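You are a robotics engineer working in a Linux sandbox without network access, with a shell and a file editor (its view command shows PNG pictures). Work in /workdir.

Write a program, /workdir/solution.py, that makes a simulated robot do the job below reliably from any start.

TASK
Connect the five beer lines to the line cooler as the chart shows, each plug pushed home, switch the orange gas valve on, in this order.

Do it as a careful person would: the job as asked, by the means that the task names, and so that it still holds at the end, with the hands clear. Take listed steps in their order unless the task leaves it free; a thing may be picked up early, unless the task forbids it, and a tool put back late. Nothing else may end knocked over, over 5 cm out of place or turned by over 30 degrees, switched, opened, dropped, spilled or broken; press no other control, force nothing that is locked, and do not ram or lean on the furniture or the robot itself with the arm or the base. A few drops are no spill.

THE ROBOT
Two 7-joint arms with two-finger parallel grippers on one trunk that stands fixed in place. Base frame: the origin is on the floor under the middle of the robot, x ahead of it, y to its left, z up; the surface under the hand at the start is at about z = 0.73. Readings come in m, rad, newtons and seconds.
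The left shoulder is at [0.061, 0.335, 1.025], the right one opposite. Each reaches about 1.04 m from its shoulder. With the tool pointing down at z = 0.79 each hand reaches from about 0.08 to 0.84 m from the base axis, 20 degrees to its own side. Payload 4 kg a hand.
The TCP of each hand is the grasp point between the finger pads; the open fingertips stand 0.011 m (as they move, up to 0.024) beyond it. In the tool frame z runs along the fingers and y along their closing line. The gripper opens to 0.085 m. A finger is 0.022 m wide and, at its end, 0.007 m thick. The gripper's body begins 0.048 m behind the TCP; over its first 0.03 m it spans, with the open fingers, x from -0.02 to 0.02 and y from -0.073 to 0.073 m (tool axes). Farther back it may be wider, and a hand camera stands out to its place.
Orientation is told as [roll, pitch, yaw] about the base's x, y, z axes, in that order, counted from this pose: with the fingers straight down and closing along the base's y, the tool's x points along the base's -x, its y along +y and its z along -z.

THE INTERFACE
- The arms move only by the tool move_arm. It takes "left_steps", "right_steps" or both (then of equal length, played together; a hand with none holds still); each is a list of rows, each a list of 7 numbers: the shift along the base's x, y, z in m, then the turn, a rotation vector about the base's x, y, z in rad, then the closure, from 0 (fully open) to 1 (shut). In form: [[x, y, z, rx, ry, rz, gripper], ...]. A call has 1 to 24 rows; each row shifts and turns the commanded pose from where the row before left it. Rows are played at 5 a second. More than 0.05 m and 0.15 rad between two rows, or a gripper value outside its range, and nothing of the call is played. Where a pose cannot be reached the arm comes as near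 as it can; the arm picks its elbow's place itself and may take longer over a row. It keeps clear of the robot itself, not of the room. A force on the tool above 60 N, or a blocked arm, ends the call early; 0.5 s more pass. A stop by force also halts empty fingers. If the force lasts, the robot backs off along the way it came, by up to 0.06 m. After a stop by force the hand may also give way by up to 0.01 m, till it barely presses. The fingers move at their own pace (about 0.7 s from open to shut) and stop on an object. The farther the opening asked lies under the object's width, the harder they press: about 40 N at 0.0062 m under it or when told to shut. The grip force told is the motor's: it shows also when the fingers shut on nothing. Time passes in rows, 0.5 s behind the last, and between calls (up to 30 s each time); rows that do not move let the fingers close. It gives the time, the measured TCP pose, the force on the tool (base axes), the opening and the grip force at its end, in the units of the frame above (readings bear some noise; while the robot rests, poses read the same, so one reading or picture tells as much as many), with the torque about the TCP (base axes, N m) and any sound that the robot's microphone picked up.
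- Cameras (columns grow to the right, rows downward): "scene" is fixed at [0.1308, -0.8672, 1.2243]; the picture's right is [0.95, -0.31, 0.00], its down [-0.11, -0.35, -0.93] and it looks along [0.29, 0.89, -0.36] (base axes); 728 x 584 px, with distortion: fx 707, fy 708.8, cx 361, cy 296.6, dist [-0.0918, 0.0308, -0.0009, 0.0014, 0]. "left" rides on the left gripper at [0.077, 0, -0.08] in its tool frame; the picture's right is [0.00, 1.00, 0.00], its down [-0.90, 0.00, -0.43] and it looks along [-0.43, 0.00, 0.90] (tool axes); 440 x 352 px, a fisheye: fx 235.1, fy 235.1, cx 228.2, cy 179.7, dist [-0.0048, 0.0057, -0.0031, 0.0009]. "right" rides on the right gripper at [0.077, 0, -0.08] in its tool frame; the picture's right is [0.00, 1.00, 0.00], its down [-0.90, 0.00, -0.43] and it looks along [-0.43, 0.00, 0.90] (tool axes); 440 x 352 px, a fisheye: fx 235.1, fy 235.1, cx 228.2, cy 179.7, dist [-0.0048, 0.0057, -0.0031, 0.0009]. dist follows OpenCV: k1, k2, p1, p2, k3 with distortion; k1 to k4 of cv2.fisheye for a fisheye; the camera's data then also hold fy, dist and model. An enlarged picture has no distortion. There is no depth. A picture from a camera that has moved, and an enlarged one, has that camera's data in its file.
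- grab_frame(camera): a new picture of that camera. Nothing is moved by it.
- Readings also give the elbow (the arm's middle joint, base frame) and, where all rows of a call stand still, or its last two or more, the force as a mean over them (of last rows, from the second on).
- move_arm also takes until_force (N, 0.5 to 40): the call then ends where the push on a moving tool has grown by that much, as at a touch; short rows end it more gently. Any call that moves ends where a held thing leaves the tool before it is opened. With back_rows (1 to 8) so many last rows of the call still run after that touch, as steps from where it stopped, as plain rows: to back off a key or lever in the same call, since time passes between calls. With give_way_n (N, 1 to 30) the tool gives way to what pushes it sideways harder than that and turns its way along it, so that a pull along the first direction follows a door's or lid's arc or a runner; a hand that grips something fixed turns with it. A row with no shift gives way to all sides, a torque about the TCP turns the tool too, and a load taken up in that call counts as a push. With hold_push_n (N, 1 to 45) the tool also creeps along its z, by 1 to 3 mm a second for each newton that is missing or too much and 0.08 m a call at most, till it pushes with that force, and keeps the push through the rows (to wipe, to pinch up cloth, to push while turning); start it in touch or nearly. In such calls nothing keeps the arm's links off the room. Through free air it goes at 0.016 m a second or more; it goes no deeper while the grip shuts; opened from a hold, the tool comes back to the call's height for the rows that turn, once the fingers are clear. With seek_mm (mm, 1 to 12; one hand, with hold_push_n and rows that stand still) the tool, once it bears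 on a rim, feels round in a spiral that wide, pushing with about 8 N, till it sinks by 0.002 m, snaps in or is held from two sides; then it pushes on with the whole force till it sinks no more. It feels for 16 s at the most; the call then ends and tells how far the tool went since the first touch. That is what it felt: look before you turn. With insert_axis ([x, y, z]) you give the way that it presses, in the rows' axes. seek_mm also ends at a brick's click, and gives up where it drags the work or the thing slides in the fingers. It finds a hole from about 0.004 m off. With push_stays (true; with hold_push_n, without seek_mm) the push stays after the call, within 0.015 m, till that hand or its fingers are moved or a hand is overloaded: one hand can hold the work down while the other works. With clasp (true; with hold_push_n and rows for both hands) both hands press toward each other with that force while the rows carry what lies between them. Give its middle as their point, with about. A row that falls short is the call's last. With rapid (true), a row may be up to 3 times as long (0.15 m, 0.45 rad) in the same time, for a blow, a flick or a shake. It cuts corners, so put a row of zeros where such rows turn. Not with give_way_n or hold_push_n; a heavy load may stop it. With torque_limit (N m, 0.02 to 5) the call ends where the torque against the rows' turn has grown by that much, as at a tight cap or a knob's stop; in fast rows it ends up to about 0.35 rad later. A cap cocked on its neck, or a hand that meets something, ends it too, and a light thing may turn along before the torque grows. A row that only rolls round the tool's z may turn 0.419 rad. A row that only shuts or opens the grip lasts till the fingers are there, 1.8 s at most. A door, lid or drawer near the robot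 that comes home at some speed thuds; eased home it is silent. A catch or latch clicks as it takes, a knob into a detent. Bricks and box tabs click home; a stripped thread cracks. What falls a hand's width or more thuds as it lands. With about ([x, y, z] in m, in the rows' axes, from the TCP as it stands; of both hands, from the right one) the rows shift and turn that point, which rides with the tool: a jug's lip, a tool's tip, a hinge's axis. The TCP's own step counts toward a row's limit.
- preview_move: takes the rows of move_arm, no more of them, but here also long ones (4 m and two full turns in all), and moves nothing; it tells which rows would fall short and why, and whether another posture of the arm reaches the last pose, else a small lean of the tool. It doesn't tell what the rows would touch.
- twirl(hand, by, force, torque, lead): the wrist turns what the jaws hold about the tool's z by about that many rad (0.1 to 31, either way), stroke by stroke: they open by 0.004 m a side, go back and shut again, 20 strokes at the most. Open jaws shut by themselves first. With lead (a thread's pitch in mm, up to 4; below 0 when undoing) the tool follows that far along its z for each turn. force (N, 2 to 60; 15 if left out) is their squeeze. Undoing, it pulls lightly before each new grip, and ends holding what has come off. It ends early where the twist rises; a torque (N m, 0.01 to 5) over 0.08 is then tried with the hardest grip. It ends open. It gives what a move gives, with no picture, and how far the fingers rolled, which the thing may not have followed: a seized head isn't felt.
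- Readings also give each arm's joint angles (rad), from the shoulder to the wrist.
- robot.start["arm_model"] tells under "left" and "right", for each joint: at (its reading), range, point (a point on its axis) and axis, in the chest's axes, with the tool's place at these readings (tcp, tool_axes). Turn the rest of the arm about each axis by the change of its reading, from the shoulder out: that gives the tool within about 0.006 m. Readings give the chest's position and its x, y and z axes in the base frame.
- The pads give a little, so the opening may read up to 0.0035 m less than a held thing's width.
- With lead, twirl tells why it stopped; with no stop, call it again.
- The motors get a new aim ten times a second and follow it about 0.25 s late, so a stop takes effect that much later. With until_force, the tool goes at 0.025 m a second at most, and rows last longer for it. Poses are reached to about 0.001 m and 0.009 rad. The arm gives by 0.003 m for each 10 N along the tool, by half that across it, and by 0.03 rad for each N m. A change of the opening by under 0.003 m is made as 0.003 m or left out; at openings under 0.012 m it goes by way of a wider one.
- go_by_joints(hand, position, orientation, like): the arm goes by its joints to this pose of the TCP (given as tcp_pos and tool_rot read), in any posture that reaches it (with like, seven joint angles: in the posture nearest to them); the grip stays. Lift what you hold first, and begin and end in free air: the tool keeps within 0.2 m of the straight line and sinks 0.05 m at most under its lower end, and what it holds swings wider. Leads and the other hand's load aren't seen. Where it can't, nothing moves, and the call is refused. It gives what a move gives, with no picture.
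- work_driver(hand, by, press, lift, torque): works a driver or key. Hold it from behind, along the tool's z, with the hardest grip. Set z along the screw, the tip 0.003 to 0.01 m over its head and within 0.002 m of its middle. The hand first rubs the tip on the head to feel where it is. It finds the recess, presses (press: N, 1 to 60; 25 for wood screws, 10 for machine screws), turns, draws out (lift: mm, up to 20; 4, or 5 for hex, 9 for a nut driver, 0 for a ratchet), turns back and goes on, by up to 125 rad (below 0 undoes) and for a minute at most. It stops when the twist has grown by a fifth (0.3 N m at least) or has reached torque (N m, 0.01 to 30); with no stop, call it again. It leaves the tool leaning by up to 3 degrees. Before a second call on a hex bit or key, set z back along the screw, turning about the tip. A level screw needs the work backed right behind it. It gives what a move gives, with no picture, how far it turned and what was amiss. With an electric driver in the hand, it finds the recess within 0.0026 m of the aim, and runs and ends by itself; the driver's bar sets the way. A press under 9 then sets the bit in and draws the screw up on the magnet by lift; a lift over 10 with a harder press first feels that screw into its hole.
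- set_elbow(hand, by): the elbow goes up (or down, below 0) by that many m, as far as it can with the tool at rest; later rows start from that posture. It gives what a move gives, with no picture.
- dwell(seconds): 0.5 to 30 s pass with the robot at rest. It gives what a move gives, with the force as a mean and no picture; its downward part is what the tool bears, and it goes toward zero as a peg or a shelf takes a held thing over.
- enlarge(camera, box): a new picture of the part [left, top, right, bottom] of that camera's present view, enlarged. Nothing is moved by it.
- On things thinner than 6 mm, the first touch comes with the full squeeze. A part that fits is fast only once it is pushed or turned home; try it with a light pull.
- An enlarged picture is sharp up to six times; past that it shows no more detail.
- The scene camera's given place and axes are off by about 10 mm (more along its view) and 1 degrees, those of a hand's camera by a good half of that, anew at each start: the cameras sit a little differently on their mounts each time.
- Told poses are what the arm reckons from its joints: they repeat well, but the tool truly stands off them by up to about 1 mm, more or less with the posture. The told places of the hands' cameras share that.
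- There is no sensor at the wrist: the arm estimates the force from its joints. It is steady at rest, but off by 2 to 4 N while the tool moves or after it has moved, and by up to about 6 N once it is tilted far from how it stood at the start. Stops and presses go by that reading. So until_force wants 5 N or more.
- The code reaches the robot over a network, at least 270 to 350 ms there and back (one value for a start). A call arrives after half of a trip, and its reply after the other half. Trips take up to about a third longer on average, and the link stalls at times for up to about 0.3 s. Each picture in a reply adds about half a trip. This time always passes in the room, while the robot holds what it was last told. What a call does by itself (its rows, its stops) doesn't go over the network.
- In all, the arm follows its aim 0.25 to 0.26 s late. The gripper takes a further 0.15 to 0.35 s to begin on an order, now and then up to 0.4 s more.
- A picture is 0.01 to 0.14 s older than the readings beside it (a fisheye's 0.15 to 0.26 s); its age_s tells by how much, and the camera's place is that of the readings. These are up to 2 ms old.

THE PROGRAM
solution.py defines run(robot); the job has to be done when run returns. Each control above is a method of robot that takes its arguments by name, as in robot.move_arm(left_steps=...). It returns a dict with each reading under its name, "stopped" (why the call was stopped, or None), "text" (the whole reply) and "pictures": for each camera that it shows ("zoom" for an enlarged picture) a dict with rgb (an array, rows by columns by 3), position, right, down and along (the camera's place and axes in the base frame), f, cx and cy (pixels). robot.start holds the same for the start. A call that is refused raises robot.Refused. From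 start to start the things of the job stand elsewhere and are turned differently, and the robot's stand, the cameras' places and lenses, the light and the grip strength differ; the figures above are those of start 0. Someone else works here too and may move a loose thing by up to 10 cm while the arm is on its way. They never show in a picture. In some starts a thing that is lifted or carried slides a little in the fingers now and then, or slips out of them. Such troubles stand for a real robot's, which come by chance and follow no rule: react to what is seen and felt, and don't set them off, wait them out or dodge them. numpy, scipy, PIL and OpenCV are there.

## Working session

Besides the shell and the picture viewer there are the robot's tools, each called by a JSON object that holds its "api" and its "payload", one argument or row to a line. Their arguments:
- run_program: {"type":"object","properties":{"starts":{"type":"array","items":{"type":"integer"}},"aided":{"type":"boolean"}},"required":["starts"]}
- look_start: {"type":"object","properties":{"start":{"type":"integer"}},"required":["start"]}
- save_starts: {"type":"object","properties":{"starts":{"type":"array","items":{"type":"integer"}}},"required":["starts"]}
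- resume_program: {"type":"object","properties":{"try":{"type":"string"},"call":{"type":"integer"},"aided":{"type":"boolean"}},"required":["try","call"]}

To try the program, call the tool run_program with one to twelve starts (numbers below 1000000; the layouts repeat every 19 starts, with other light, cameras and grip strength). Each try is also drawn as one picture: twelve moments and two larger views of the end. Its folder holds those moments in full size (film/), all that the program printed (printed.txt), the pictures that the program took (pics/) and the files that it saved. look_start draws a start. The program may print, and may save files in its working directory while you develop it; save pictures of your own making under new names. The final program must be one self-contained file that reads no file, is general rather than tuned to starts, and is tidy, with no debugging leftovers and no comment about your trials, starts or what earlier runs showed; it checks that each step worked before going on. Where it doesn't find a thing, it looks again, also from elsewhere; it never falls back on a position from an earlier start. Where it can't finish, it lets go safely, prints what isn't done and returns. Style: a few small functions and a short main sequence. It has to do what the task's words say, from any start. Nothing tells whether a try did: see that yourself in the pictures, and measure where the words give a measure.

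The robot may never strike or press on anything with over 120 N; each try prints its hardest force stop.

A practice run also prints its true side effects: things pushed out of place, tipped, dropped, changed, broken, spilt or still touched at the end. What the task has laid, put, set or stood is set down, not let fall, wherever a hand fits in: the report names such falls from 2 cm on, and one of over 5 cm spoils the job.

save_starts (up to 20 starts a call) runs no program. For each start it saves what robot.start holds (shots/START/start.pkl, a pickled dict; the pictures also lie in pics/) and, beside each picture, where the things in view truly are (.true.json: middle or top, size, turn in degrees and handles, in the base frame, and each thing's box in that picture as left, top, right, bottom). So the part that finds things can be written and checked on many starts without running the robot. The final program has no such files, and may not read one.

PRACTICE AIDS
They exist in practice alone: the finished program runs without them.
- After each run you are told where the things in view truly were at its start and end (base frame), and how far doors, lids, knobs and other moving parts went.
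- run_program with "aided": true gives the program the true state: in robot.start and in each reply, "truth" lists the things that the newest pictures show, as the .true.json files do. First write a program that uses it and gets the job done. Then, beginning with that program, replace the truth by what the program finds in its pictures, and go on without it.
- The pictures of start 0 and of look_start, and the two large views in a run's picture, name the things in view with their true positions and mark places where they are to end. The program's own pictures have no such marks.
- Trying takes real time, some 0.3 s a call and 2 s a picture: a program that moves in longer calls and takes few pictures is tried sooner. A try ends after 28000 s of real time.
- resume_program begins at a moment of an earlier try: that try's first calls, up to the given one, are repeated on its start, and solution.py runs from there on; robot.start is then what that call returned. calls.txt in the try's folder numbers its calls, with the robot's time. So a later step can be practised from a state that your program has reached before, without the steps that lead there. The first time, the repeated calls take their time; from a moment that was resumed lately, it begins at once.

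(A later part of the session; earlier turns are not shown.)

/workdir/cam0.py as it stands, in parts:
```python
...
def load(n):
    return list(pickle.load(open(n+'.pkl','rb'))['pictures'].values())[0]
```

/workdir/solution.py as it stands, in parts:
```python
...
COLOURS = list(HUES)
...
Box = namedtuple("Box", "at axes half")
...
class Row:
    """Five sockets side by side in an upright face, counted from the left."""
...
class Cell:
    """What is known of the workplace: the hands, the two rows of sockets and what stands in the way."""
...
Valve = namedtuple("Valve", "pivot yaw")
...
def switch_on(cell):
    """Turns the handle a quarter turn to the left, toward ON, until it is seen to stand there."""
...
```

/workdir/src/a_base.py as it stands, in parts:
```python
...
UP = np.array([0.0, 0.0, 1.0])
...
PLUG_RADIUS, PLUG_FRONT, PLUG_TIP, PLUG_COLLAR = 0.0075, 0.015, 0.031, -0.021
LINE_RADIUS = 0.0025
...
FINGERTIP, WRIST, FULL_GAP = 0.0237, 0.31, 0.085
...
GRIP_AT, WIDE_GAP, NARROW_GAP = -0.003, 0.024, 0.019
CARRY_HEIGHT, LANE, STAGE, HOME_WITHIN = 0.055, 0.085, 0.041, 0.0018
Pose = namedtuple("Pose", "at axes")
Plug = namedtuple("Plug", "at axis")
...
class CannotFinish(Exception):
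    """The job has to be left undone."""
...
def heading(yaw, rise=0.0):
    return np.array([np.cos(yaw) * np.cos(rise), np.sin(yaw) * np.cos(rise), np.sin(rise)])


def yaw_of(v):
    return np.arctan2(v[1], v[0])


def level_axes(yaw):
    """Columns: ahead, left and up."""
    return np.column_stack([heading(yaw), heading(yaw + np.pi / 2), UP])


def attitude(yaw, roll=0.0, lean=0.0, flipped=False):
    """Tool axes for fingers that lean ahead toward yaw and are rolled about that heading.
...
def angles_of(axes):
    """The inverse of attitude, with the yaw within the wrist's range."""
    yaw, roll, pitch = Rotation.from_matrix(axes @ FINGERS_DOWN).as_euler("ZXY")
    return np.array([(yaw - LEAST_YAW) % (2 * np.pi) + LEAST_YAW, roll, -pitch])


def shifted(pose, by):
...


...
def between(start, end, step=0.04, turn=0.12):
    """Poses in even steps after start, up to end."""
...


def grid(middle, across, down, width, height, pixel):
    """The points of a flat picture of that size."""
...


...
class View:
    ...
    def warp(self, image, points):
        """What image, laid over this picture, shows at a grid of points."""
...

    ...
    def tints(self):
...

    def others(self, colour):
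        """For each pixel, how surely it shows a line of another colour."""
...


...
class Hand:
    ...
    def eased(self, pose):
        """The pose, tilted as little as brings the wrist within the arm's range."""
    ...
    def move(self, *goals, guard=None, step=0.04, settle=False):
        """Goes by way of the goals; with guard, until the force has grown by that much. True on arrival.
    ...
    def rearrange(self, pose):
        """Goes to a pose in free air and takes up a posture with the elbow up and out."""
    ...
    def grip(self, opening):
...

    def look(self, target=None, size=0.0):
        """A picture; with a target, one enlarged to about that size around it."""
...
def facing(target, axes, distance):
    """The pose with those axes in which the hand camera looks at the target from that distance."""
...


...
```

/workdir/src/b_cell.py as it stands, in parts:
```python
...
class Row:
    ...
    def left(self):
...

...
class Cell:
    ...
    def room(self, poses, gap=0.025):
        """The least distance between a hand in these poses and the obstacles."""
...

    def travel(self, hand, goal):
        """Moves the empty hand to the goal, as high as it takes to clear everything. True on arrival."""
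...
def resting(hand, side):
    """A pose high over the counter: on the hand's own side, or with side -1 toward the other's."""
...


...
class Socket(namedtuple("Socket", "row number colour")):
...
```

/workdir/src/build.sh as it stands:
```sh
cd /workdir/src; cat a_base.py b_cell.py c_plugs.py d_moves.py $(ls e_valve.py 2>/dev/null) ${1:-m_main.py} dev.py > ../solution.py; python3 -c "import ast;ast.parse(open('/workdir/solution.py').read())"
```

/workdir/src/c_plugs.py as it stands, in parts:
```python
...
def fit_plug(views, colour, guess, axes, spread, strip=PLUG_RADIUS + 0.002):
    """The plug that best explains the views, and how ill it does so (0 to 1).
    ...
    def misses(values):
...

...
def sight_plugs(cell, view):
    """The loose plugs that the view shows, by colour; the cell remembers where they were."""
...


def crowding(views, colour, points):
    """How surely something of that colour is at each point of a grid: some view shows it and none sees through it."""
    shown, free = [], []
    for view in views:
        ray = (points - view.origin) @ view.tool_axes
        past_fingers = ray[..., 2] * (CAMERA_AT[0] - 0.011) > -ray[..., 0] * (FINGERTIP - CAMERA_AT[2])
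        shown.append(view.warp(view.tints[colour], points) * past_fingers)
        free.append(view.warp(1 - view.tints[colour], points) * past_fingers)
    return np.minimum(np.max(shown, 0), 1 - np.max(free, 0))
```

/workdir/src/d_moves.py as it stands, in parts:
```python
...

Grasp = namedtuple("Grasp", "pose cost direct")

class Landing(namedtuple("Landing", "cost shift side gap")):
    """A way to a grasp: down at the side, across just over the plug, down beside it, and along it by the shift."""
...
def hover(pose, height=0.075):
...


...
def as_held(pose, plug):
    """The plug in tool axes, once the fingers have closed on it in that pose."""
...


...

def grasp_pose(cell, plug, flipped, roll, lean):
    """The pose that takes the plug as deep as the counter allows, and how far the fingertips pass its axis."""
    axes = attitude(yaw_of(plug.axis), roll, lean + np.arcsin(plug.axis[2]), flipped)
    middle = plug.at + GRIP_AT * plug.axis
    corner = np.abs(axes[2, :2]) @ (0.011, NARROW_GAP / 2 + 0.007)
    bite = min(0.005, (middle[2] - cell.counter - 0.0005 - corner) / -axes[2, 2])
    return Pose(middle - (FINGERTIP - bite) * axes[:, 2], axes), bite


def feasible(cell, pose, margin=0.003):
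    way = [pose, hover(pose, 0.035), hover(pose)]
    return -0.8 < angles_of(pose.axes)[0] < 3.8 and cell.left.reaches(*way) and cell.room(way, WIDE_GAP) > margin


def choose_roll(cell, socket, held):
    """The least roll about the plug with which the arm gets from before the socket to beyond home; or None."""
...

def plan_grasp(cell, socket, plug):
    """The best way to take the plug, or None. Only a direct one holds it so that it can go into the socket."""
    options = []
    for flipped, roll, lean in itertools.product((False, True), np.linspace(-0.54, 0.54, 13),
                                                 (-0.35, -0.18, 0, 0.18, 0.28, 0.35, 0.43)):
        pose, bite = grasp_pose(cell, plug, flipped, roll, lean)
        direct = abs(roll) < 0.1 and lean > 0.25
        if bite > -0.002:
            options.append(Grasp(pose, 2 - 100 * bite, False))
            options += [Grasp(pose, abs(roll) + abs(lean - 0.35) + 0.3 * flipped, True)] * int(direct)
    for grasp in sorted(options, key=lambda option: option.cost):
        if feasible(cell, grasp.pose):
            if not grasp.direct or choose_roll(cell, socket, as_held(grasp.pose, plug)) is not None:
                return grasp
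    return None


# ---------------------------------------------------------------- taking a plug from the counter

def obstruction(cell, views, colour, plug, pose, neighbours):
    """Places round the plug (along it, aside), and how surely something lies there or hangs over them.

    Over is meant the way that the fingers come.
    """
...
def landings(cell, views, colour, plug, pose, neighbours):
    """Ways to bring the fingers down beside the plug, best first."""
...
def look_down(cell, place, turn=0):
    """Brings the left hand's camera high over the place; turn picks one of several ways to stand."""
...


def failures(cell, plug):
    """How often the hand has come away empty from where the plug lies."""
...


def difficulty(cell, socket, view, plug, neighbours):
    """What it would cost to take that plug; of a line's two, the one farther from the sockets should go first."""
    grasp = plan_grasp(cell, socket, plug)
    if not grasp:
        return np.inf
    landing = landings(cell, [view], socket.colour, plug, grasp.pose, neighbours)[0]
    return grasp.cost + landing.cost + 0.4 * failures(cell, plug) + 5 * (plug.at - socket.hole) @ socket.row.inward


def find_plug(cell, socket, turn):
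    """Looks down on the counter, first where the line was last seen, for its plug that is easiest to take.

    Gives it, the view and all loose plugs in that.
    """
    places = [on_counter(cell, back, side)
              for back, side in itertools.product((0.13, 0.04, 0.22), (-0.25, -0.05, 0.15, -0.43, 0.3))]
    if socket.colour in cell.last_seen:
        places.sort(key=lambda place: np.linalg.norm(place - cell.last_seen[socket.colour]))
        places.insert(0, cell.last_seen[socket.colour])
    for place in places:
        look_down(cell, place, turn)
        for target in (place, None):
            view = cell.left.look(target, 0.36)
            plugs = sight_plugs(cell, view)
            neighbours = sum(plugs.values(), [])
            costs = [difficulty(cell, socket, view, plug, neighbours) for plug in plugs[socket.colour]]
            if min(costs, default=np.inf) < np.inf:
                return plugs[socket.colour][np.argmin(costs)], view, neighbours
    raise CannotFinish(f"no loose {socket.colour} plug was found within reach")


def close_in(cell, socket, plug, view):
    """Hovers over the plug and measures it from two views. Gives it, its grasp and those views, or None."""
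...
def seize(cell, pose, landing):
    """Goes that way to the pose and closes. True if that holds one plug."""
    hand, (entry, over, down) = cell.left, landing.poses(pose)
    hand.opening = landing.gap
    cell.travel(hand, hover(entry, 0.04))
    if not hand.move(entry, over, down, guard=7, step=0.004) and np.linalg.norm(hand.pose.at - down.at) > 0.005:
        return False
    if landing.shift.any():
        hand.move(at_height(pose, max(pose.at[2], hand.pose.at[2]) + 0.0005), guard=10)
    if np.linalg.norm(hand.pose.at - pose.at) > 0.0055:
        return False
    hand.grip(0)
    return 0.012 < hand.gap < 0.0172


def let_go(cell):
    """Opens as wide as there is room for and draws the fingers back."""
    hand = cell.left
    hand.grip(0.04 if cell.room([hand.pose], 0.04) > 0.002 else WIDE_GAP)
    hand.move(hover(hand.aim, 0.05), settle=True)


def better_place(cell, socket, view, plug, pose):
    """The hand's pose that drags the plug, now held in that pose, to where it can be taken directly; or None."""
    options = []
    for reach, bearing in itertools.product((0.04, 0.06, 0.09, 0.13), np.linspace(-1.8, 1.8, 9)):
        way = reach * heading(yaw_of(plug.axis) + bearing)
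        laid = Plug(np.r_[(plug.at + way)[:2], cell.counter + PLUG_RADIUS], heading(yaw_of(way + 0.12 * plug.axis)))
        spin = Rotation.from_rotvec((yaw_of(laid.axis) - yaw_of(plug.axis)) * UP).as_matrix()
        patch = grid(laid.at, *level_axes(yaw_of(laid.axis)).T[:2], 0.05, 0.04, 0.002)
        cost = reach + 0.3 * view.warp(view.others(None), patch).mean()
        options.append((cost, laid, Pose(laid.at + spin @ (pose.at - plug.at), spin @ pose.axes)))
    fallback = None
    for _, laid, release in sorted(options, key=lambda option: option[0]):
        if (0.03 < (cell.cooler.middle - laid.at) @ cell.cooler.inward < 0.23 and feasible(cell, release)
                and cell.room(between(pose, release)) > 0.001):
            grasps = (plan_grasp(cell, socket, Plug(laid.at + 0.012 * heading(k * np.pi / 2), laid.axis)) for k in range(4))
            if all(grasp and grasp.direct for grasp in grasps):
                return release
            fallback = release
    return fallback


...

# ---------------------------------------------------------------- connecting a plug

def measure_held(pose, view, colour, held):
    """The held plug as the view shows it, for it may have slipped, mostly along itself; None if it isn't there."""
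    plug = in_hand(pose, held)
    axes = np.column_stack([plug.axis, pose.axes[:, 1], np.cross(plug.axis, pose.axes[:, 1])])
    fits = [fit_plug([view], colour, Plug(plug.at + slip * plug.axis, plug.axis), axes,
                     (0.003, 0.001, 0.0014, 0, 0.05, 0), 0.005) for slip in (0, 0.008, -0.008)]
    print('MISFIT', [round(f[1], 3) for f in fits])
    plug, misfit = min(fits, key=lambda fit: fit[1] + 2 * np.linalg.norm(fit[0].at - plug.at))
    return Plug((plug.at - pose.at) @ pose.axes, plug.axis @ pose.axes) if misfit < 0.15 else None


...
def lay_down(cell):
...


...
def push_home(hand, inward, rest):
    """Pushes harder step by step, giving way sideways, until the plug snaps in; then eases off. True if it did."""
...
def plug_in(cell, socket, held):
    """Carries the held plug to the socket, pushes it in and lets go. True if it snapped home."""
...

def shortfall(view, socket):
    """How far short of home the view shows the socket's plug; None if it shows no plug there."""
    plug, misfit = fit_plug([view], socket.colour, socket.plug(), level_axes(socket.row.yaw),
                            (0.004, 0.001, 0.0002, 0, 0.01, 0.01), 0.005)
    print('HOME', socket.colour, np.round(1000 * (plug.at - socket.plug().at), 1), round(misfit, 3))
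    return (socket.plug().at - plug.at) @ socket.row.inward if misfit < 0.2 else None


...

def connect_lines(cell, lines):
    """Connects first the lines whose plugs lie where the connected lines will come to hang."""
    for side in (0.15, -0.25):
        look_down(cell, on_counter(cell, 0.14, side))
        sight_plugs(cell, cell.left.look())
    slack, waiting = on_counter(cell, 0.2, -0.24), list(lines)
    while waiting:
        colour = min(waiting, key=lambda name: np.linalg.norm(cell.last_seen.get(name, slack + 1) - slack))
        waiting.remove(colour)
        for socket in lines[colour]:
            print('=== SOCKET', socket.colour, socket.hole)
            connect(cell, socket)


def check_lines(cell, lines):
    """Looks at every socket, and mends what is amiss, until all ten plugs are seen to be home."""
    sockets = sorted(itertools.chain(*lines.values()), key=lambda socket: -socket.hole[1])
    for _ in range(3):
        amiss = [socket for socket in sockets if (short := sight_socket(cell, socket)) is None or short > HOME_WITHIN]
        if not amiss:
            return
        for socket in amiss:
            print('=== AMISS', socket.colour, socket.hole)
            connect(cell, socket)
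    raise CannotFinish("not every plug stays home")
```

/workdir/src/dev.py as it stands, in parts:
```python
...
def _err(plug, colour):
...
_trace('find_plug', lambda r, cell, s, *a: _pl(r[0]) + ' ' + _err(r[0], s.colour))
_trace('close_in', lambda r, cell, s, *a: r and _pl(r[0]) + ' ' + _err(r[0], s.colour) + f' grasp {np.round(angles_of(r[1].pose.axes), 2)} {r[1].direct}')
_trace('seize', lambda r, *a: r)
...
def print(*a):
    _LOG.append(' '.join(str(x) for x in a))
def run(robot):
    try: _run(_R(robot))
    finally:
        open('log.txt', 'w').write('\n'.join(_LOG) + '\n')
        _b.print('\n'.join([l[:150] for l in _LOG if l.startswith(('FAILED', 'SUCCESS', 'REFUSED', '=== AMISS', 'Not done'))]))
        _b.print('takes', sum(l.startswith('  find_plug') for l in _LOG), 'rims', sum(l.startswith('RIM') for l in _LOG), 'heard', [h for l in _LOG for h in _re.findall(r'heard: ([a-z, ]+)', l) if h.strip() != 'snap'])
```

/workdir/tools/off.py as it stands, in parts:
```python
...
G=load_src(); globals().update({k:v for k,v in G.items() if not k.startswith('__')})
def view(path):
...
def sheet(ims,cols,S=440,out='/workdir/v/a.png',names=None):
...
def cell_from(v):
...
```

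```bash
cd /workdir/src; cp -r /workdir/src /workdir/src_v012; python3 - <<'E'
s=open('c_plugs.py').read()
s=s.replace('''def crowding(''','''def trace_line(cell, view, colour, plug):
    """Places along the plug's line, 0.01 m apart, each pointing the way to the plug."""
    image = cv2.GaussianBlur(view.tints[colour] + 0.4 * view.others(colour), (0, 0), 1.2)
    at, yaw = np.r_[(plug.at + PLUG_COLLAR * plug.axis)[:2], cell.counter + LINE_RADIUS], yaw_of(-plug.axis)
    turns, places = np.linspace(-0.6, 0.6, 25), []
    while len(places) < 30:
        ahead = at + np.linspace(0.004, 0.02, 9)[:, None, None] * [heading(yaw + turn) for turn in turns]
        scores = view.warp(image, ahead).mean(0) - 0.5 * turns ** 2
        if scores.max() < 0.25:
            break
        yaw += turns[scores.argmax()]
        at = at + 0.01 * heading(yaw)
        places.append(Plug(at, -heading(yaw)))
    return places


def crowding(''')
open('c_plugs.py','w').write(s)

s=open('d_moves.py').read()
s=s.replace('Grasp = namedtuple("Grasp", "pose cost direct")','Grasp = namedtuple("Grasp", "cost pose")')
a=s.index('def grasp_pose'); b=s.index('def feasible')
s=s[:a]+'''def grasp_pose(cell, plug, flipped, roll, lean):
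    """The pose that takes the plug as deep as the counter allows; None if the pads would not get round it."""
    axes = attitude(yaw_of(plug.axis), roll, lean + np.arcsin(plug.axis[2]), flipped)
    middle = plug.at + (GRIP_AT + 0.02 * max(lean - 0.35, 0)) * plug.axis
    corner = np.abs(axes[2, :2]) @ (0.011, NARROW_GAP / 2 + 0.007)
    bite = min(0.005, (middle[2] - cell.counter - 0.0005 - corner) / -axes[2, 2])
    return Pose(middle - (FINGERTIP - bite) * axes[:, 2], axes) if bite + 0.0055 * abs(axes[2, 0]) > -0.0005 else None


'''+s[b:]
a=s.index('def plan_grasp'); b=s.index('# ---------------------------------------------------------------- taking a plug')
s=s[:a]+'''def plan_grasp(cell, socket, plug):
    """The best way to take the plug such that it can go into the socket, or None."""
    options = [(abs(roll) + abs(lean - 0.35) + 0.3 * flipped, flipped, roll, lean) for flipped, roll, lean
               in itertools.product((False, True), (0, 0.09, -0.09), (0.28, 0.35, 0.43, 0.55, 0.68))]
    for cost, *stance in sorted(options):
        pose = grasp_pose(cell, plug, *stance)
        if pose and feasible(cell, pose) and choose_roll(cell, socket, as_held(pose, plug)) is not None:
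            return Grasp(cost, pose)
    return None


def plan_hold(cell, place):
    """The best way to take hold of a plug or a line just to pull it, or None."""
    options = [(abs(skew) + abs(roll) + 0.5 * abs(lean), skew, flipped, roll, lean) for skew, flipped, roll, lean
               in itertools.product((0, 0.25, -0.25, 0.5, -0.5), (False, True), np.linspace(-0.45, 0.45, 11), (0, 0.2, -0.2))]
    for cost, skew, *stance in sorted(options):
        pose = grasp_pose(cell, Plug(place.at, heading(yaw_of(place.axis) + skew)), *stance)
        if pose and feasible(cell, pose):
            return Grasp(cost, pose)
    return None


'''+s[b:]
a=s.index('def difficulty'); b=s.index('def find_plug')
s=s[:a]+'''def difficulty(cell, socket, view, plug, neighbours):
    """What it would cost to take that plug; of a line's two, the one farther from the sockets should go first."""
    grasp = plan_grasp(cell, socket, plug)
    cost = grasp.cost + landings(cell, [view], socket.colour, plug, grasp.pose, neighbours)[0].cost if grasp else 2
    return cost + 0.4 * failures(cell, plug) + 5 * (plug.at - socket.hole) @ socket.row.inward


'''+s[b:]
s=s.replace('''            costs = [difficulty(cell, socket, view, plug, neighbours) for plug in plugs[socket.colour]]
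            if min(costs, default=np.inf) < np.inf:
                return plugs[socket.colour][np.argmin(costs)], view, neighbours
    raise CannotFinish(f"no loose {socket.colour} plug was found within reach")''','''            costs = [difficulty(cell, socket, view, plug, neighbours) for plug in plugs[socket.colour]]
            if costs:
                return plugs[socket.colour][np.argmin(costs)], view, neighbours
    raise CannotFinish(f"no loose {socket.colour} plug was found")''')
s=s.replace('''    """Goes that way to the pose and closes. True if that holds one plug."""''','''    """Goes that way to the pose and closes. True if it got there."""''')
s=s.replace('''    hand.grip(0)
    return 0.012 < hand.gap < 0.0172
''','''    hand.grip(0)
    return True


def holds_plug(hand):
    return 0.012 < hand.gap < 0.0172
''')
a=s.index('def better_place'); b=s.index('# ---------------------------------------------------------------- connecting a plug')
s=s[:a]+'''def choose_pull(cell, socket, view, plug, line, pose):
    """The shift of a hand in that pose that brings the plug to a clear place where it can be taken; or None."""
    colours, options = view.others(None), []
    for reach, bearing in itertools.product((0.06, 0.09, 0.12), np.linspace(-np.pi, np.pi, 16, endpoint=False)):
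        way = reach * heading(yaw_of(plug.axis) + bearing)
        patch = grid(plug.at + way, *level_axes(yaw_of(plug.axis)).T[:2], 0.06, 0.05, 0.002)
        foreign = np.min([np.linalg.norm((patch - place.at)[..., :2], axis=-1) for place in [plug, *line]], 0) > 0.01
        back = (cell.cooler.middle - plug.at - way) @ cell.cooler.inward
        if 0.04 < back < 0.22:
            options.append((0.5 * reach + 0.02 * np.cos(bearing) + 0.3 * (view.warp(colours, patch) * foreign).mean()
                            + max(0.09 - back, 0), way))
    best, most = None, 0
    for _, way in sorted(options, key=lambda option: option[0]):
        if feasible(cell, shifted(pose, way)) and cell.room(between(pose, shifted(pose, way), 0.02)) > 0.001:
            takeable = sum(bool(plan_grasp(cell, socket, Plug(plug.at + k * way, plug.axis))) for k in (0.6, 1))
            if takeable == 2:
                return way
            if takeable + 1 > most:
                best, most = way, takeable + 1
    return best


def pull_clear(cell, socket, view, plug, neighbours):
    """Pulls a plug that can't be taken where it lies to a better place, by its body or else by its line."""
    hand, colour = cell.left, socket.colour
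    line, options = trace_line(cell, view, colour, plug), []
    for number, place in enumerate([plug, *line[1::2]]):
        if (hold := plan_hold(cell, place)) and (cell.cooler.middle - place.at) @ cell.cooler.inward < 0.25:
            place = Plug(place.at, heading(yaw_of(hold.pose.axes[:, 0] * np.sign(hold.pose.axes[:, 0] @ place.axis))))
            landing = landings(cell, [view], colour, place, hold.pose, neighbours if number else [])[0]
            options.append((hold.cost + landing.cost + 0.05 * number + 0.4 * failures(cell, place), place, hold.pose))
    for _, place, pose in sorted(options, key=lambda option: option[0]):
        if (way := choose_pull(cell, socket, view, plug, line, pose)) is not None:
            print('PULL', place.at, np.round(angles_of(pose.axes), 2), way)
            cell.travel(hand, hover(pose))
            views = [view, hand.look(place.at, 0.15)]
            if seize(cell, pose, landings(cell, views, colour, place, pose, neighbours)[0]) and hand.gap > 0.001:
                hand.move(shifted(pose, 0.004 * UP), shifted(pose, way + 0.004 * UP), guard=8)
                cell.last_seen[colour] = plug.at + hand.pose.at - pose.at
            let_go(cell)
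            cell.misses.append(place.at)
            return


def take_plug(cell, socket, attempt):
    """Takes a loose plug for the socket. Gives it in the tool's axes, or None if the hand is empty again."""
    hand = cell.left
    hand.opening = WIDE_GAP
    if hand.reply["left_joint angles"][5] < 0 and cell.travel(hand, resting(hand, -1)):
        hand.rearrange(hand.pose)
    plug, overview, neighbours = find_plug(cell, socket, attempt // 2)
    if not plan_grasp(cell, socket, plug) or failures(cell, plug) % 3 == 2:
        pull_clear(cell, socket, overview, plug, neighbours)
    elif found := close_in(cell, socket, plug, overview):
        plug, grasp, views = found
        ways = landings(cell, views, socket.colour, plug, grasp.pose, neighbours)
        print('WAYS', [(round(float(w.cost), 2), round(float(w.shift @ plug.axis), 3), round(float(np.cross(plug.axis, w.side)[2]), 3), w.gap) for w in ways[:4]])
        if seize(cell, grasp.pose, ways[failures(cell, plug) % len(ways)]) and holds_plug(hand):
            held = as_held(hand.pose, plug)
            if measure_held(hand.pose, hand.look(plug.at, 0.09), socket.colour, held):
                return held
        let_go(cell)
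    cell.misses.append(plug.at)
    return None


'''+s[b:]
s=s.replace('''    """The held plug as the view shows it, for it may have slipped, mostly along itself; None if it isn't there."""''','''    """The held plug as the view shows it; None if it is gone or has slid too far for a safe hold."""''')
s=s.replace('''    plug, misfit = min(fits, key=lambda fit: fit[1] + 2 * np.linalg.norm(fit[0].at - plug.at))
    return Plug((plug.at - pose.at) @ pose.axes, plug.axis @ pose.axes) if misfit < 0.15 else None''','''    seen, misfit = min(fits, key=lambda fit: fit[1] + 2 * np.linalg.norm(fit[0].at - plug.at))
    print('SLID', np.round(1000 * (seen.at - plug.at) @ axes, 1), _err(seen, colour))
    if misfit > 0.15 or abs((seen.at - plug.at) @ plug.axis) > 0.004:
        return None
    return Plug((seen.at - pose.at) @ pose.axes, seen.axis @ pose.axes)''')
s=s.replace('''            let_go(cell)
            cell.filled.add(socket)
            return snapped
    lay_down(cell)
    return False
''','''            let_go(cell)
            cell.filled.add(socket)
            return snapped
        if roll is not None and not holds_plug(hand):
            cell.filled.add(socket)
    lay_down(cell)
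    return False
''')
a=s.index('def shortfall'); b=s.index('def connect_lines')
s=s[:a]+'''def seated_plug(view, socket):
    """The plug that the view shows in the socket, be it home or just hanging by its tip; or None."""
    drooping = heading(socket.row.yaw, 0.19)
    guesses = socket.plug(), Plug(socket.hole - (PLUG_FRONT + 0.011) * drooping, drooping)
    fits = [fit_plug([view], socket.colour, guess, level_axes(socket.row.yaw), (0.004, 0.001, 0.0002, 0, turn, turn), 0.005)
            for guess, turn in zip(guesses, (0.01, 0.06))]
    plug, misfit = fits[int(fits[1][1] < fits[0][1] - 0.03)]
    print('HOME', socket.colour, np.round(1000 * (plug.at - socket.plug().at), 1), [round(float(f[1]), 3) for f in fits])
    return plug if misfit < 0.2 else None


def sight_socket(cell, socket):
    """The plug in the socket, from the first of several sides that shows it; or None."""
    for yaw, lean in ((0, 0.15), (0.7, 0.15), (-0.6, 0.3), (0, 0.6)):
        pose = cell.left.eased(facing(socket.plug().at, attitude(socket.row.yaw + yaw, lean=lean), 0.21))
        if cell.room([pose], cell.left.opening) > 0.005 and cell.travel(cell.left, pose):
            if plug := seated_plug(cell.left.look(socket.plug().at, 0.09), socket):
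                return plug
    return None


def shortfall(socket, plug):
    """How far the plug is short of home."""
    return (socket.plug().at - plug.at) @ socket.row.inward if plug else np.inf


def push_again(cell, socket, plug):
    """Takes hold of a plug that sits in its socket and pushes it on, or puts it in anew. True if it snapped home."""
    hand, inward = cell.left, socket.row.inward
    cell.filled.discard(socket)
    held = as_held(grasp_pose(cell, plug, False, 0, 0.35), plug)
    roll, snapped = choose_roll(cell, socket, held), False
    if roll is not None:
        pose = grasp_pose(cell, plug, False, roll, 0.35)
        if seize(cell, pose, Landing(0, np.zeros(3), np.zeros(3), WIDE_GAP)) and holds_plug(hand):
            if shortfall(socket, plug) > 0.006 and hand.move(shifted(pose, -0.025 * plug.axis), guard=10):
                return plug_in(cell, socket, as_held(pose, plug))
            snapped = push_home(hand, inward, hand.force)
        let_go(cell)
    cell.filled.add(socket)
    return snapped


def connect(cell, socket):
    """Gets a plug of the socket's colour home in it, whatever it holds at first."""
    for attempt in range(12):
        plug = sight_socket(cell, socket) if socket in cell.filled else None
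        if not plug:
            cell.filled.discard(socket)
            held = take_plug(cell, socket, attempt)
            if held and plug_in(cell, socket, held):
                return
        elif shortfall(socket, plug) < HOME_WITHIN or push_again(cell, socket, plug):
            return
    raise CannotFinish(f"the {socket.colour} line could not be connected")


'''+s[b:]
s=s.replace("if (short := sight_socket(cell, socket)) is None or short > HOME_WITHIN]","if shortfall(socket, sight_socket(cell, socket)) > HOME_WITHIN]")
open('d_moves.py','w').write(s)
s=open('dev.py').read()
s=s.replace(" {r[1].direct}'","'")
open('dev.py','w').write(s)
E
cat > /tmp/m.py <<'E'
import sys,time; sys.path.insert(0,'/workdir/tools')
from off import *
G['_err']=lambda *a:''
ims=[];names=[]
for run,n,col,num in (('012_start3',54,'blue',2),('012_start18',39,'blue',2),('012_start15',38,'blue',2),('012_start5',31,'green',3),('012_start3',66,'blue',2),('012_start0',28,'red',1)):
    v=view(f'runs/{run}/v{n:03d}'); c=cell_from(v); s=Socket(c.rail,num,col); t=time.time()
    plugs=sight_plugs(c,v); nb=sum(plugs.values(),[]); plug=plugs[col][0]
    g=plan_grasp(c,s,plug); print(run,plug,g and angles_of(g.pose.axes))
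    line=trace_line(c,v,col,plug); options=[]
    for number, place in enumerate([plug, *line[1::2]]):
        if (hold := plan_hold(c, place)):
            place = Plug(place.at, heading(yaw_of(hold.pose.axes[:, 0] * np.sign(hold.pose.axes[:, 0] @ place.axis))))
            landing = landings(c, [v], col, place, hold.pose, nb if number else [])[0]
            options.append((hold.cost + landing.cost + 0.05 * number, place, hold.pose)); print('  ',number,round(hold.cost,2),round(landing.cost,2),angles_of(hold.pose.axes))
    _,place,pose=min(options,key=lambda o:o[0]); way=choose_pull(c,s,v,plug,line,pose); print(way,time.time()-t)
    mid=np.r_[plug.at[:2]+(-0.1,-0.05),0.7325]; P=grid(mid,np.array([0,-1.,0]),np.array([-1.,0,0]),0.36,0.36,0.00075)
    im=np.ascontiguousarray(np.clip(v.warp(v.rgb,P)*1.4,0,255).astype(np.uint8)); px=lambda p:(int(240-(p[1]-mid[1])/0.00075),int(240-(p[0]-mid[0])/0.00075))
    for p in line: cv2.circle(im,px(p.at),2,(0,0,0),-1)
    for k in (-1,1): cv2.line(im,px(place.at+k*0.012*pose.axes[:,1]-0.011*pose.axes[:,0]),px(place.at+k*0.012*pose.axes[:,1]+0.011*pose.axes[:,0]),(255,255,255),3)
    if way is not None: cv2.arrowedLine(im,px(plug.at),px(plug.at+way),(255,128,0),2)
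    ims.append(im); names.append(f'{run} {n}')
sheet(ims,3,481,names=names)
E
cd ..; python3 /tmp/m.py
```

```text
012_start3 Plug(at=array([0.5155, 0.3366, 0.7378]), axis=array([0.2501, 0.9682, 0.    ])) None
   6 0.6 0.16 [0.368 0.    0.2  ]
   7 0.0 0.28 [ 0.768  0.    -0.   ]
   8 0.0 0.21 [ 0.818  0.    -0.   ]
   9 0.0 0.09 [ 0.618  0.    -0.   ]
   10 0.0 0.03 [ 0.668  0.    -0.   ]
   11 0.0 0.0 [ 0.618  0.    -0.   ]
[-0.0722 -0.0959  0.    ] 3.455737829208374
012_start18 Plug(at=array([0.4519, 0.2451, 0.7369]), axis=array([0.3766, 0.9264, 0.    ])) None
   1 0.6 0.0 [0.5847 0.     0.2   ]
   2 0.35 0.0 [0.8347 0.     0.2   ]
   3 0.09 0.02 [ 1.0847 -0.09   -0.    ]
   4 0.0 0.05 [ 1.0847  0.     -0.    ]
   5 0.0 0.06 [ 0.9347  0.     -0.    ]
   6 0.0 0.0 [ 0.8847  0.     -0.    ]
[-0.0632 -0.0641  0.    ] 2.354844570159912
012_start15 Plug(at=array([0.4631, 0.2976, 0.7375]), axis=array([0.3553, 0.9348, 0.    ])) None
   2 0.59 0.02 [ 0.4576 -0.09   -0.    ]
   3 0.34 0.02 [ 0.6576 -0.09   -0.    ]
   4 0.25 0.07 [ 0.5076  0.     -0.    ]
   5 0.0 0.16 [ 0.5076  0.     -0.    ]
   6 0.0 0.22 [ 0.4076  0.     -0.    ]
   7 0.0 0.26 [ 0.3576  0.     -0.    ]
   8 0.0 0.94 [ 0.2576  0.     -0.    ]
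   9 0.0 1.05 [ 0.1576  0.     -0.    ]
   10 0.0 0.43 [ 0.1076  0.     -0.    ]
   11 0.0 0.56 [ 0.1576  0.     -0.    ]
   12 0.0 0.35 [ 0.0076  0.     -0.    ]
   13 0.1 0.35 [-0.7424  0.     -0.2   ]
   14 0.1 0.6 [1.5992 0.     0.2   ]
   15 0.09 0.25 [ 0.7492  0.09   -0.    ]
[-0.0821 -0.0369  0.    ] 3.500802755355835
012_start5 Plug(at=array([0.4614, 0.0461, 0.7372]), axis=array([0.7199, 0.6941, 0.    ])) None
   0 0.96 0.33 [ 0.2671 -0.36    0.2   ]
   1 0.09 0.02 [ 0.6671 -0.09    0.    ]
   2 0.0 0.0 [ 0.4671  0.     -0.    ]
   3 0.0 0.02 [ 0.3671  0.     -0.    ]
   4 0.0 0.08 [ 0.2671  0.     -0.    ]
   5 0.0 0.2 [-0.0329  0.     -0.    ]
   6 0.0 0.12 [-0.0829  0.     -0.    ]
   7 0.0 0.17 [-0.1329  0.     -0.    ]
   8 0.0 0.11 [-0.2329  0.     -0.    ]
   9 0.0 0.07 [-0.2829  0.     -0.    ]
   10 0.0 0.02 [-0.2829  0.     -0.    ]
   11 0.0 0.01 [-0.1329  0.     -0.    ]
   12 0.0 0.0 [-0.2829  0.     -0.    ]
[-0.0838 -0.0329  0.    ] 2.4321608543395996
012_start3 Plug(at=array([0.5146, 0.3364, 0.7378]), axis=array([0.2378, 0.9713, 0.    ])) None
   6 0.6 0.4 [0.3807 0.     0.2   ]
   7 0.0 0.5 [ 0.7807  0.     -0.    ]
   8 0.0 0.5 [ 0.7307  0.     -0.    ]
   9 0.0 0.44 [ 0.6307  0.     -0.    ]
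   10 0.0 0.41 [ 0.6307  0.     -0.    ]
   11 0.0 0.45 [ 0.6807  0.     -0.    ]
   12 0.0 0.48 [ 0.4807  0.     -0.    ]
   13 0.0 0.45 [-0.4193  0.     -0.    ]
   14 0.0 0.71 [ 1.7723  0.     -0.    ]
   15 0.0 0.88 [ 0.9723  0.     -0.    ]
[-0.071  -0.0968  0.    ] 2.962763786315918
012_start0 Plug(at=array([ 0.3524, -0.2302,  0.7374]), axis=array([-0.1279, -0.9918,  0.    ])) [ 1.4426  0.     -0.68  ]
   0 0.0 0.0 [ 1.4426  0.     -0.    ]
   1 0.0 0.0 [ 1.4426  0.     -0.    ]
   2 0.0 0.0 [ 1.4426  0.     -0.    ]
   3 0.0 0.0 [ 1.4426  0.     -0.    ]
   4 0.0 0.0 [ 1.5926  0.     -0.    ]
   5 0.0 0.0 [ 1.6426  0.     -0.    ]
   6 0.0 0.0 [ 1.8426  0.     -0.    ]
   7 0.0 0.03 [ 1.7926  0.     -0.    ]
   8 0.0 0.07 [ 1.8926  0.     -0.    ]
   9 0.0 0.09 [ 1.9426  0.     -0.    ]
   10 0.0 0.03 [ 2.0426  0.     -0.    ]
   11 0.0 0.0 [ 2.1926  0.     -0.    ]
[0.0077 0.0595 0.    ] 2.2838735580444336
```

View /workdir/v/a.png

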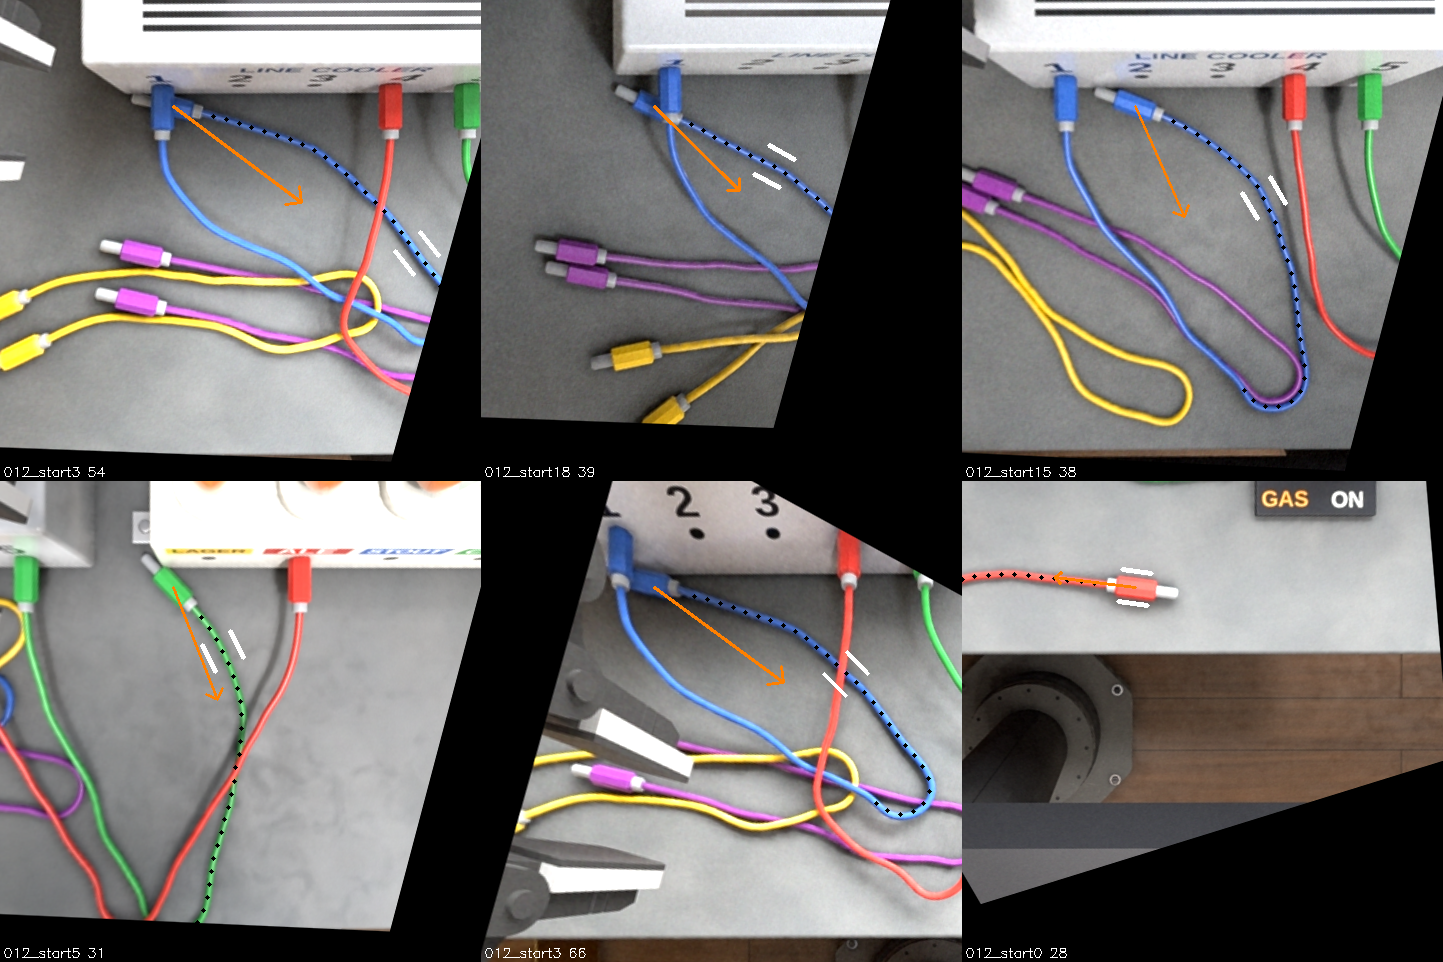

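```bash
cd /workdir/src; python3 - <<'E'
s=open('d_moves.py').read()
s=s.replace('''        back = (cell.cooler.middle - plug.at - way) @ cell.cooler.inward
        if 0.04 < back < 0.22:
            options.append((0.5 * reach + 0.02 * np.cos(bearing) + 0.3 * (view.warp(colours, patch) * foreign).mean()
                            + max(0.09 - back, 0), way))
''','''        lane = grid(pose.at - FINGERTIP * UP + way / 2, *level_axes(yaw_of(way)).T[:2], reach + 0.02, 0.03, 0.002)
        clutter = (view.warp(colours, patch) * foreign).mean() + 0.5 * view.warp(others, lane).mean()
        back = (cell.cooler.middle - plug.at - way) @ cell.cooler.inward
        if 0.04 < back < 0.22:
            options.append((0.5 * reach + 0.02 * np.cos(bearing) + 0.3 * clutter + max(0.09 - back, 0), way))
''')
s=s.replace("    colours, options = view.others(None), []\n","    colours, others, options = view.others(None), view.others(socket.colour), []\n")
s=s.replace('''def pull_clear(cell, socket, view, plug, neighbours):''','''def pull_clear(cell, socket, plug, neighbours):''')
s=s.replace('''    line, options = trace_line(cell, view, colour, plug), []
''','''    look_down(cell, plug.at - 0.08 * plug.axis - 0.03 * cell.cooler.inward)
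    view = hand.look(plug.at - 0.1 * plug.axis, 0.44)
    line, options = trace_line(cell, view, colour, plug), []
''')
s=s.replace("pull_clear(cell, socket, overview, plug, neighbours)","pull_clear(cell, socket, plug, neighbours)")
open('d_moves.py','w').write(s)
E
cat > /workdir/tools/resume.py <<'E'
"""resume.py RUNDIR VIEWNUM [sockets to do]: builds a solution.py that goes on from the moment of that view."""
import sys,glob,pickle,re,os,subprocess,base64,numpy as np
run,n=sys.argv[1],int(sys.argv[2]); count=int(sys.argv[3]) if len(sys.argv)>3 else 99
f=glob.glob(f'/workdir/runs/{run}/v{n:03d}_*')[0]; d=pickle.load(open(f,'rb'))
k=int(run.split('start')[1]); p=f'/workdir/runs/{run}/start_info.pkl'
S=pickle.load(open(p if os.path.exists(p) else f'/workdir/shots/{k%19}/start.pkl','rb'))
pics={h:dict(f=S['pictures'][h]['f'],cx=S['pictures'][h]['cx'],cy=S['pictures'][h]['cy'],shape=S['pictures'][h].get('shape') or S['pictures'][h]['rgb'].shape) for h in ('left','right')}
blob=base64.b64encode(pickle.dumps((d['cell'],S['arm_model'],pics))).decode()
open('/workdir/src/m_resume.py','w').write(f'''

def run(robot):
    import base64
    s, model, pics = _pk.loads(base64.b64decode("{blob}"))
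    robot.start.update(arm_model=model, pictures={{h: dict(p, rgb=np.zeros(p['shape'])) for h, p in pics.items()}})
    robot.start.setdefault('chest position', [0, 0, 1.0247])
    c = cell = Cell(robot)
    c.cooler, c.rail = [Row(*r) for r in s['rows']]; c.fixtures = [Box(*b) for b in s['fixtures']]
    c.filled = {{Socket(c.rail if r else c.cooler, n, col) for r, n, col in s['filled']}}; c.last_seen = s['last_seen']; c.valve = Valve(*s['valve'])
    for h, m, sh in zip(c.hands, s['mounts'], s['shoulders']): h.mount = m; h.shoulder = sh
    c.left.opening = WIDE_GAP
    lines = {{col: (Socket(c.cooler, p, col), Socket(c.rail, i, col)) for i, (col, p) in enumerate(zip(COLOURS, (1, 3, 0, 4, 2)))}}
    try:
        half = [col for col in lines if sum(x in c.filled for x in lines[col]) == 1]
        for col in half:
            for x in lines[col]:
                if x not in c.filled: print('=== SOCKET', col, x.hole); connect(cell, x)
        if {count} > 1:
            connect_lines(cell, {{col: l for col, l in lines.items() if l[0] not in c.filled}})
            check_lines(cell, lines); switch_on(cell)
        print('SUCCESS')
    except CannotFinish as e:
        print('FAILED', e)
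    for hand in cell.hands:
        cell.travel(hand, resting(hand, 1))
''')
subprocess.run(['sh','/workdir/src/build.sh','m_resume.py'])
print([l for l in open(f'/workdir/runs/{run}/log.txt') if f'PIC v{n:03d}_' in l])
E
python3 - <<'E'
s=open('/workdir/src/dev.py').read()
s=s.replace("def run(robot):\n    try:","def run(robot):\n    if 'arm_model' in robot.start: _pk.dump(dict(arm_model=robot.start['arm_model'], pictures={h: dict(f=p['f'], cx=p['cx'], cy=p['cy'], shape=p['rgb'].shape) for h, p in robot.start['pictures'].items()}), open('start_info.pkl', 'wb'))\n    try:")
open('/workdir/src/dev.py','w').write(s)
E
cd /workdir; python3 tools/resume.py 012_start15 38 1
```

```text
['  PIC v038_find_plug call 152\n']
```

{"api": "resume_program", "payload": {
  "try": "012_start15",
  "call": 150,
  "aided": true
}}

```text
start 15: the program ran to its end; ended at 425 s after 34 calls; force stops 0; side effects: none; picture: runs/013_start15/film.png
truly, at the start (base frame, m): yellow line middle [0.307, 0.358, 0.733]; yellow plug middle [0.352, 0.48, 0.737], turned -172.0 degrees; yellow plug middle [0.387, 0.488, 0.737], turned 16.0 degrees; red line middle [0.26, -0.2, 0.748]; red plug middle [0.269, -0.073, 0.738], turned 5.0 degrees; red plug middle [0.305, -0.069, 0.738], turned -3.0 degrees; blue line middle [0.426, 0.132, 0.733]; blue plug middle [0.401, 0.284, 0.737], turned -172.0 degrees; blue plug middle [0.436, 0.291, 0.737], turned 15.0 degrees; green line middle [0.371, -0.148, 0.733]; green plug middle [0.343, 0.006, 0.737], turned 168.0 degrees; green plug middle [0.379, 0.002, 0.737], turned -5.0 degrees; purple line middle [0.325, 0.18, 0.733]; purple plug middle [0.314, 0.337, 0.737], turned 174.0 degrees; purple plug middle [0.35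, 0.336, 0.737], turned 2.0 degrees; orange gas valve middle [0.372, -0.311, 0.784], turned to 0.0 degrees (shut 0.0, open 90.0)
truly, at the end (base frame, m): yellow line middle [0.306, 0.36, 0.733]; yellow plug middle [0.352, 0.48, 0.738], turned -170.0 degrees; yellow plug middle [0.387, 0.489, 0.738], turned 14.0 degrees; red line middle [0.346, 0.05, 0.766]; red plug middle [0.467, 0.19, 0.77], turned -89.0 degrees; red plug middle [0.467, -0.04, 0.77], turned -90.0 degrees; blue line middle [0.37, 0.121, 0.757]; blue plug middle [0.467, 0.34, 0.77], turned 90.0 degrees; blue plug middle [0.466, -0.1, 0.77], turned 92.0 degrees; green line middle [0.331, -0.019, 0.747]; green plug middle [0.467, 0.14, 0.77], turned -75.0 degrees; green plug middle [0.466, -0.16, 0.77], turned -89.0 degrees; purple line middle [0.321, 0.277, 0.733]; purple plug middle [0.395, 0.416, 0.738], turned 70.0 degrees; purple plug middle [0.409, 0.405, 0.737], turned -26.0 degrees; orange gas valve middle [0.372, -0.311, 0.784], turned to 0.0 degrees (shut 0.0, open 90.0)
truly, parts that move: orange gas valve turns from 0 (shut) to 90 (open) degrees: 0 at the start, 0 to 0 on the way, 0 at the end
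SUCCESS
takes 2 rims 0 heard []
```

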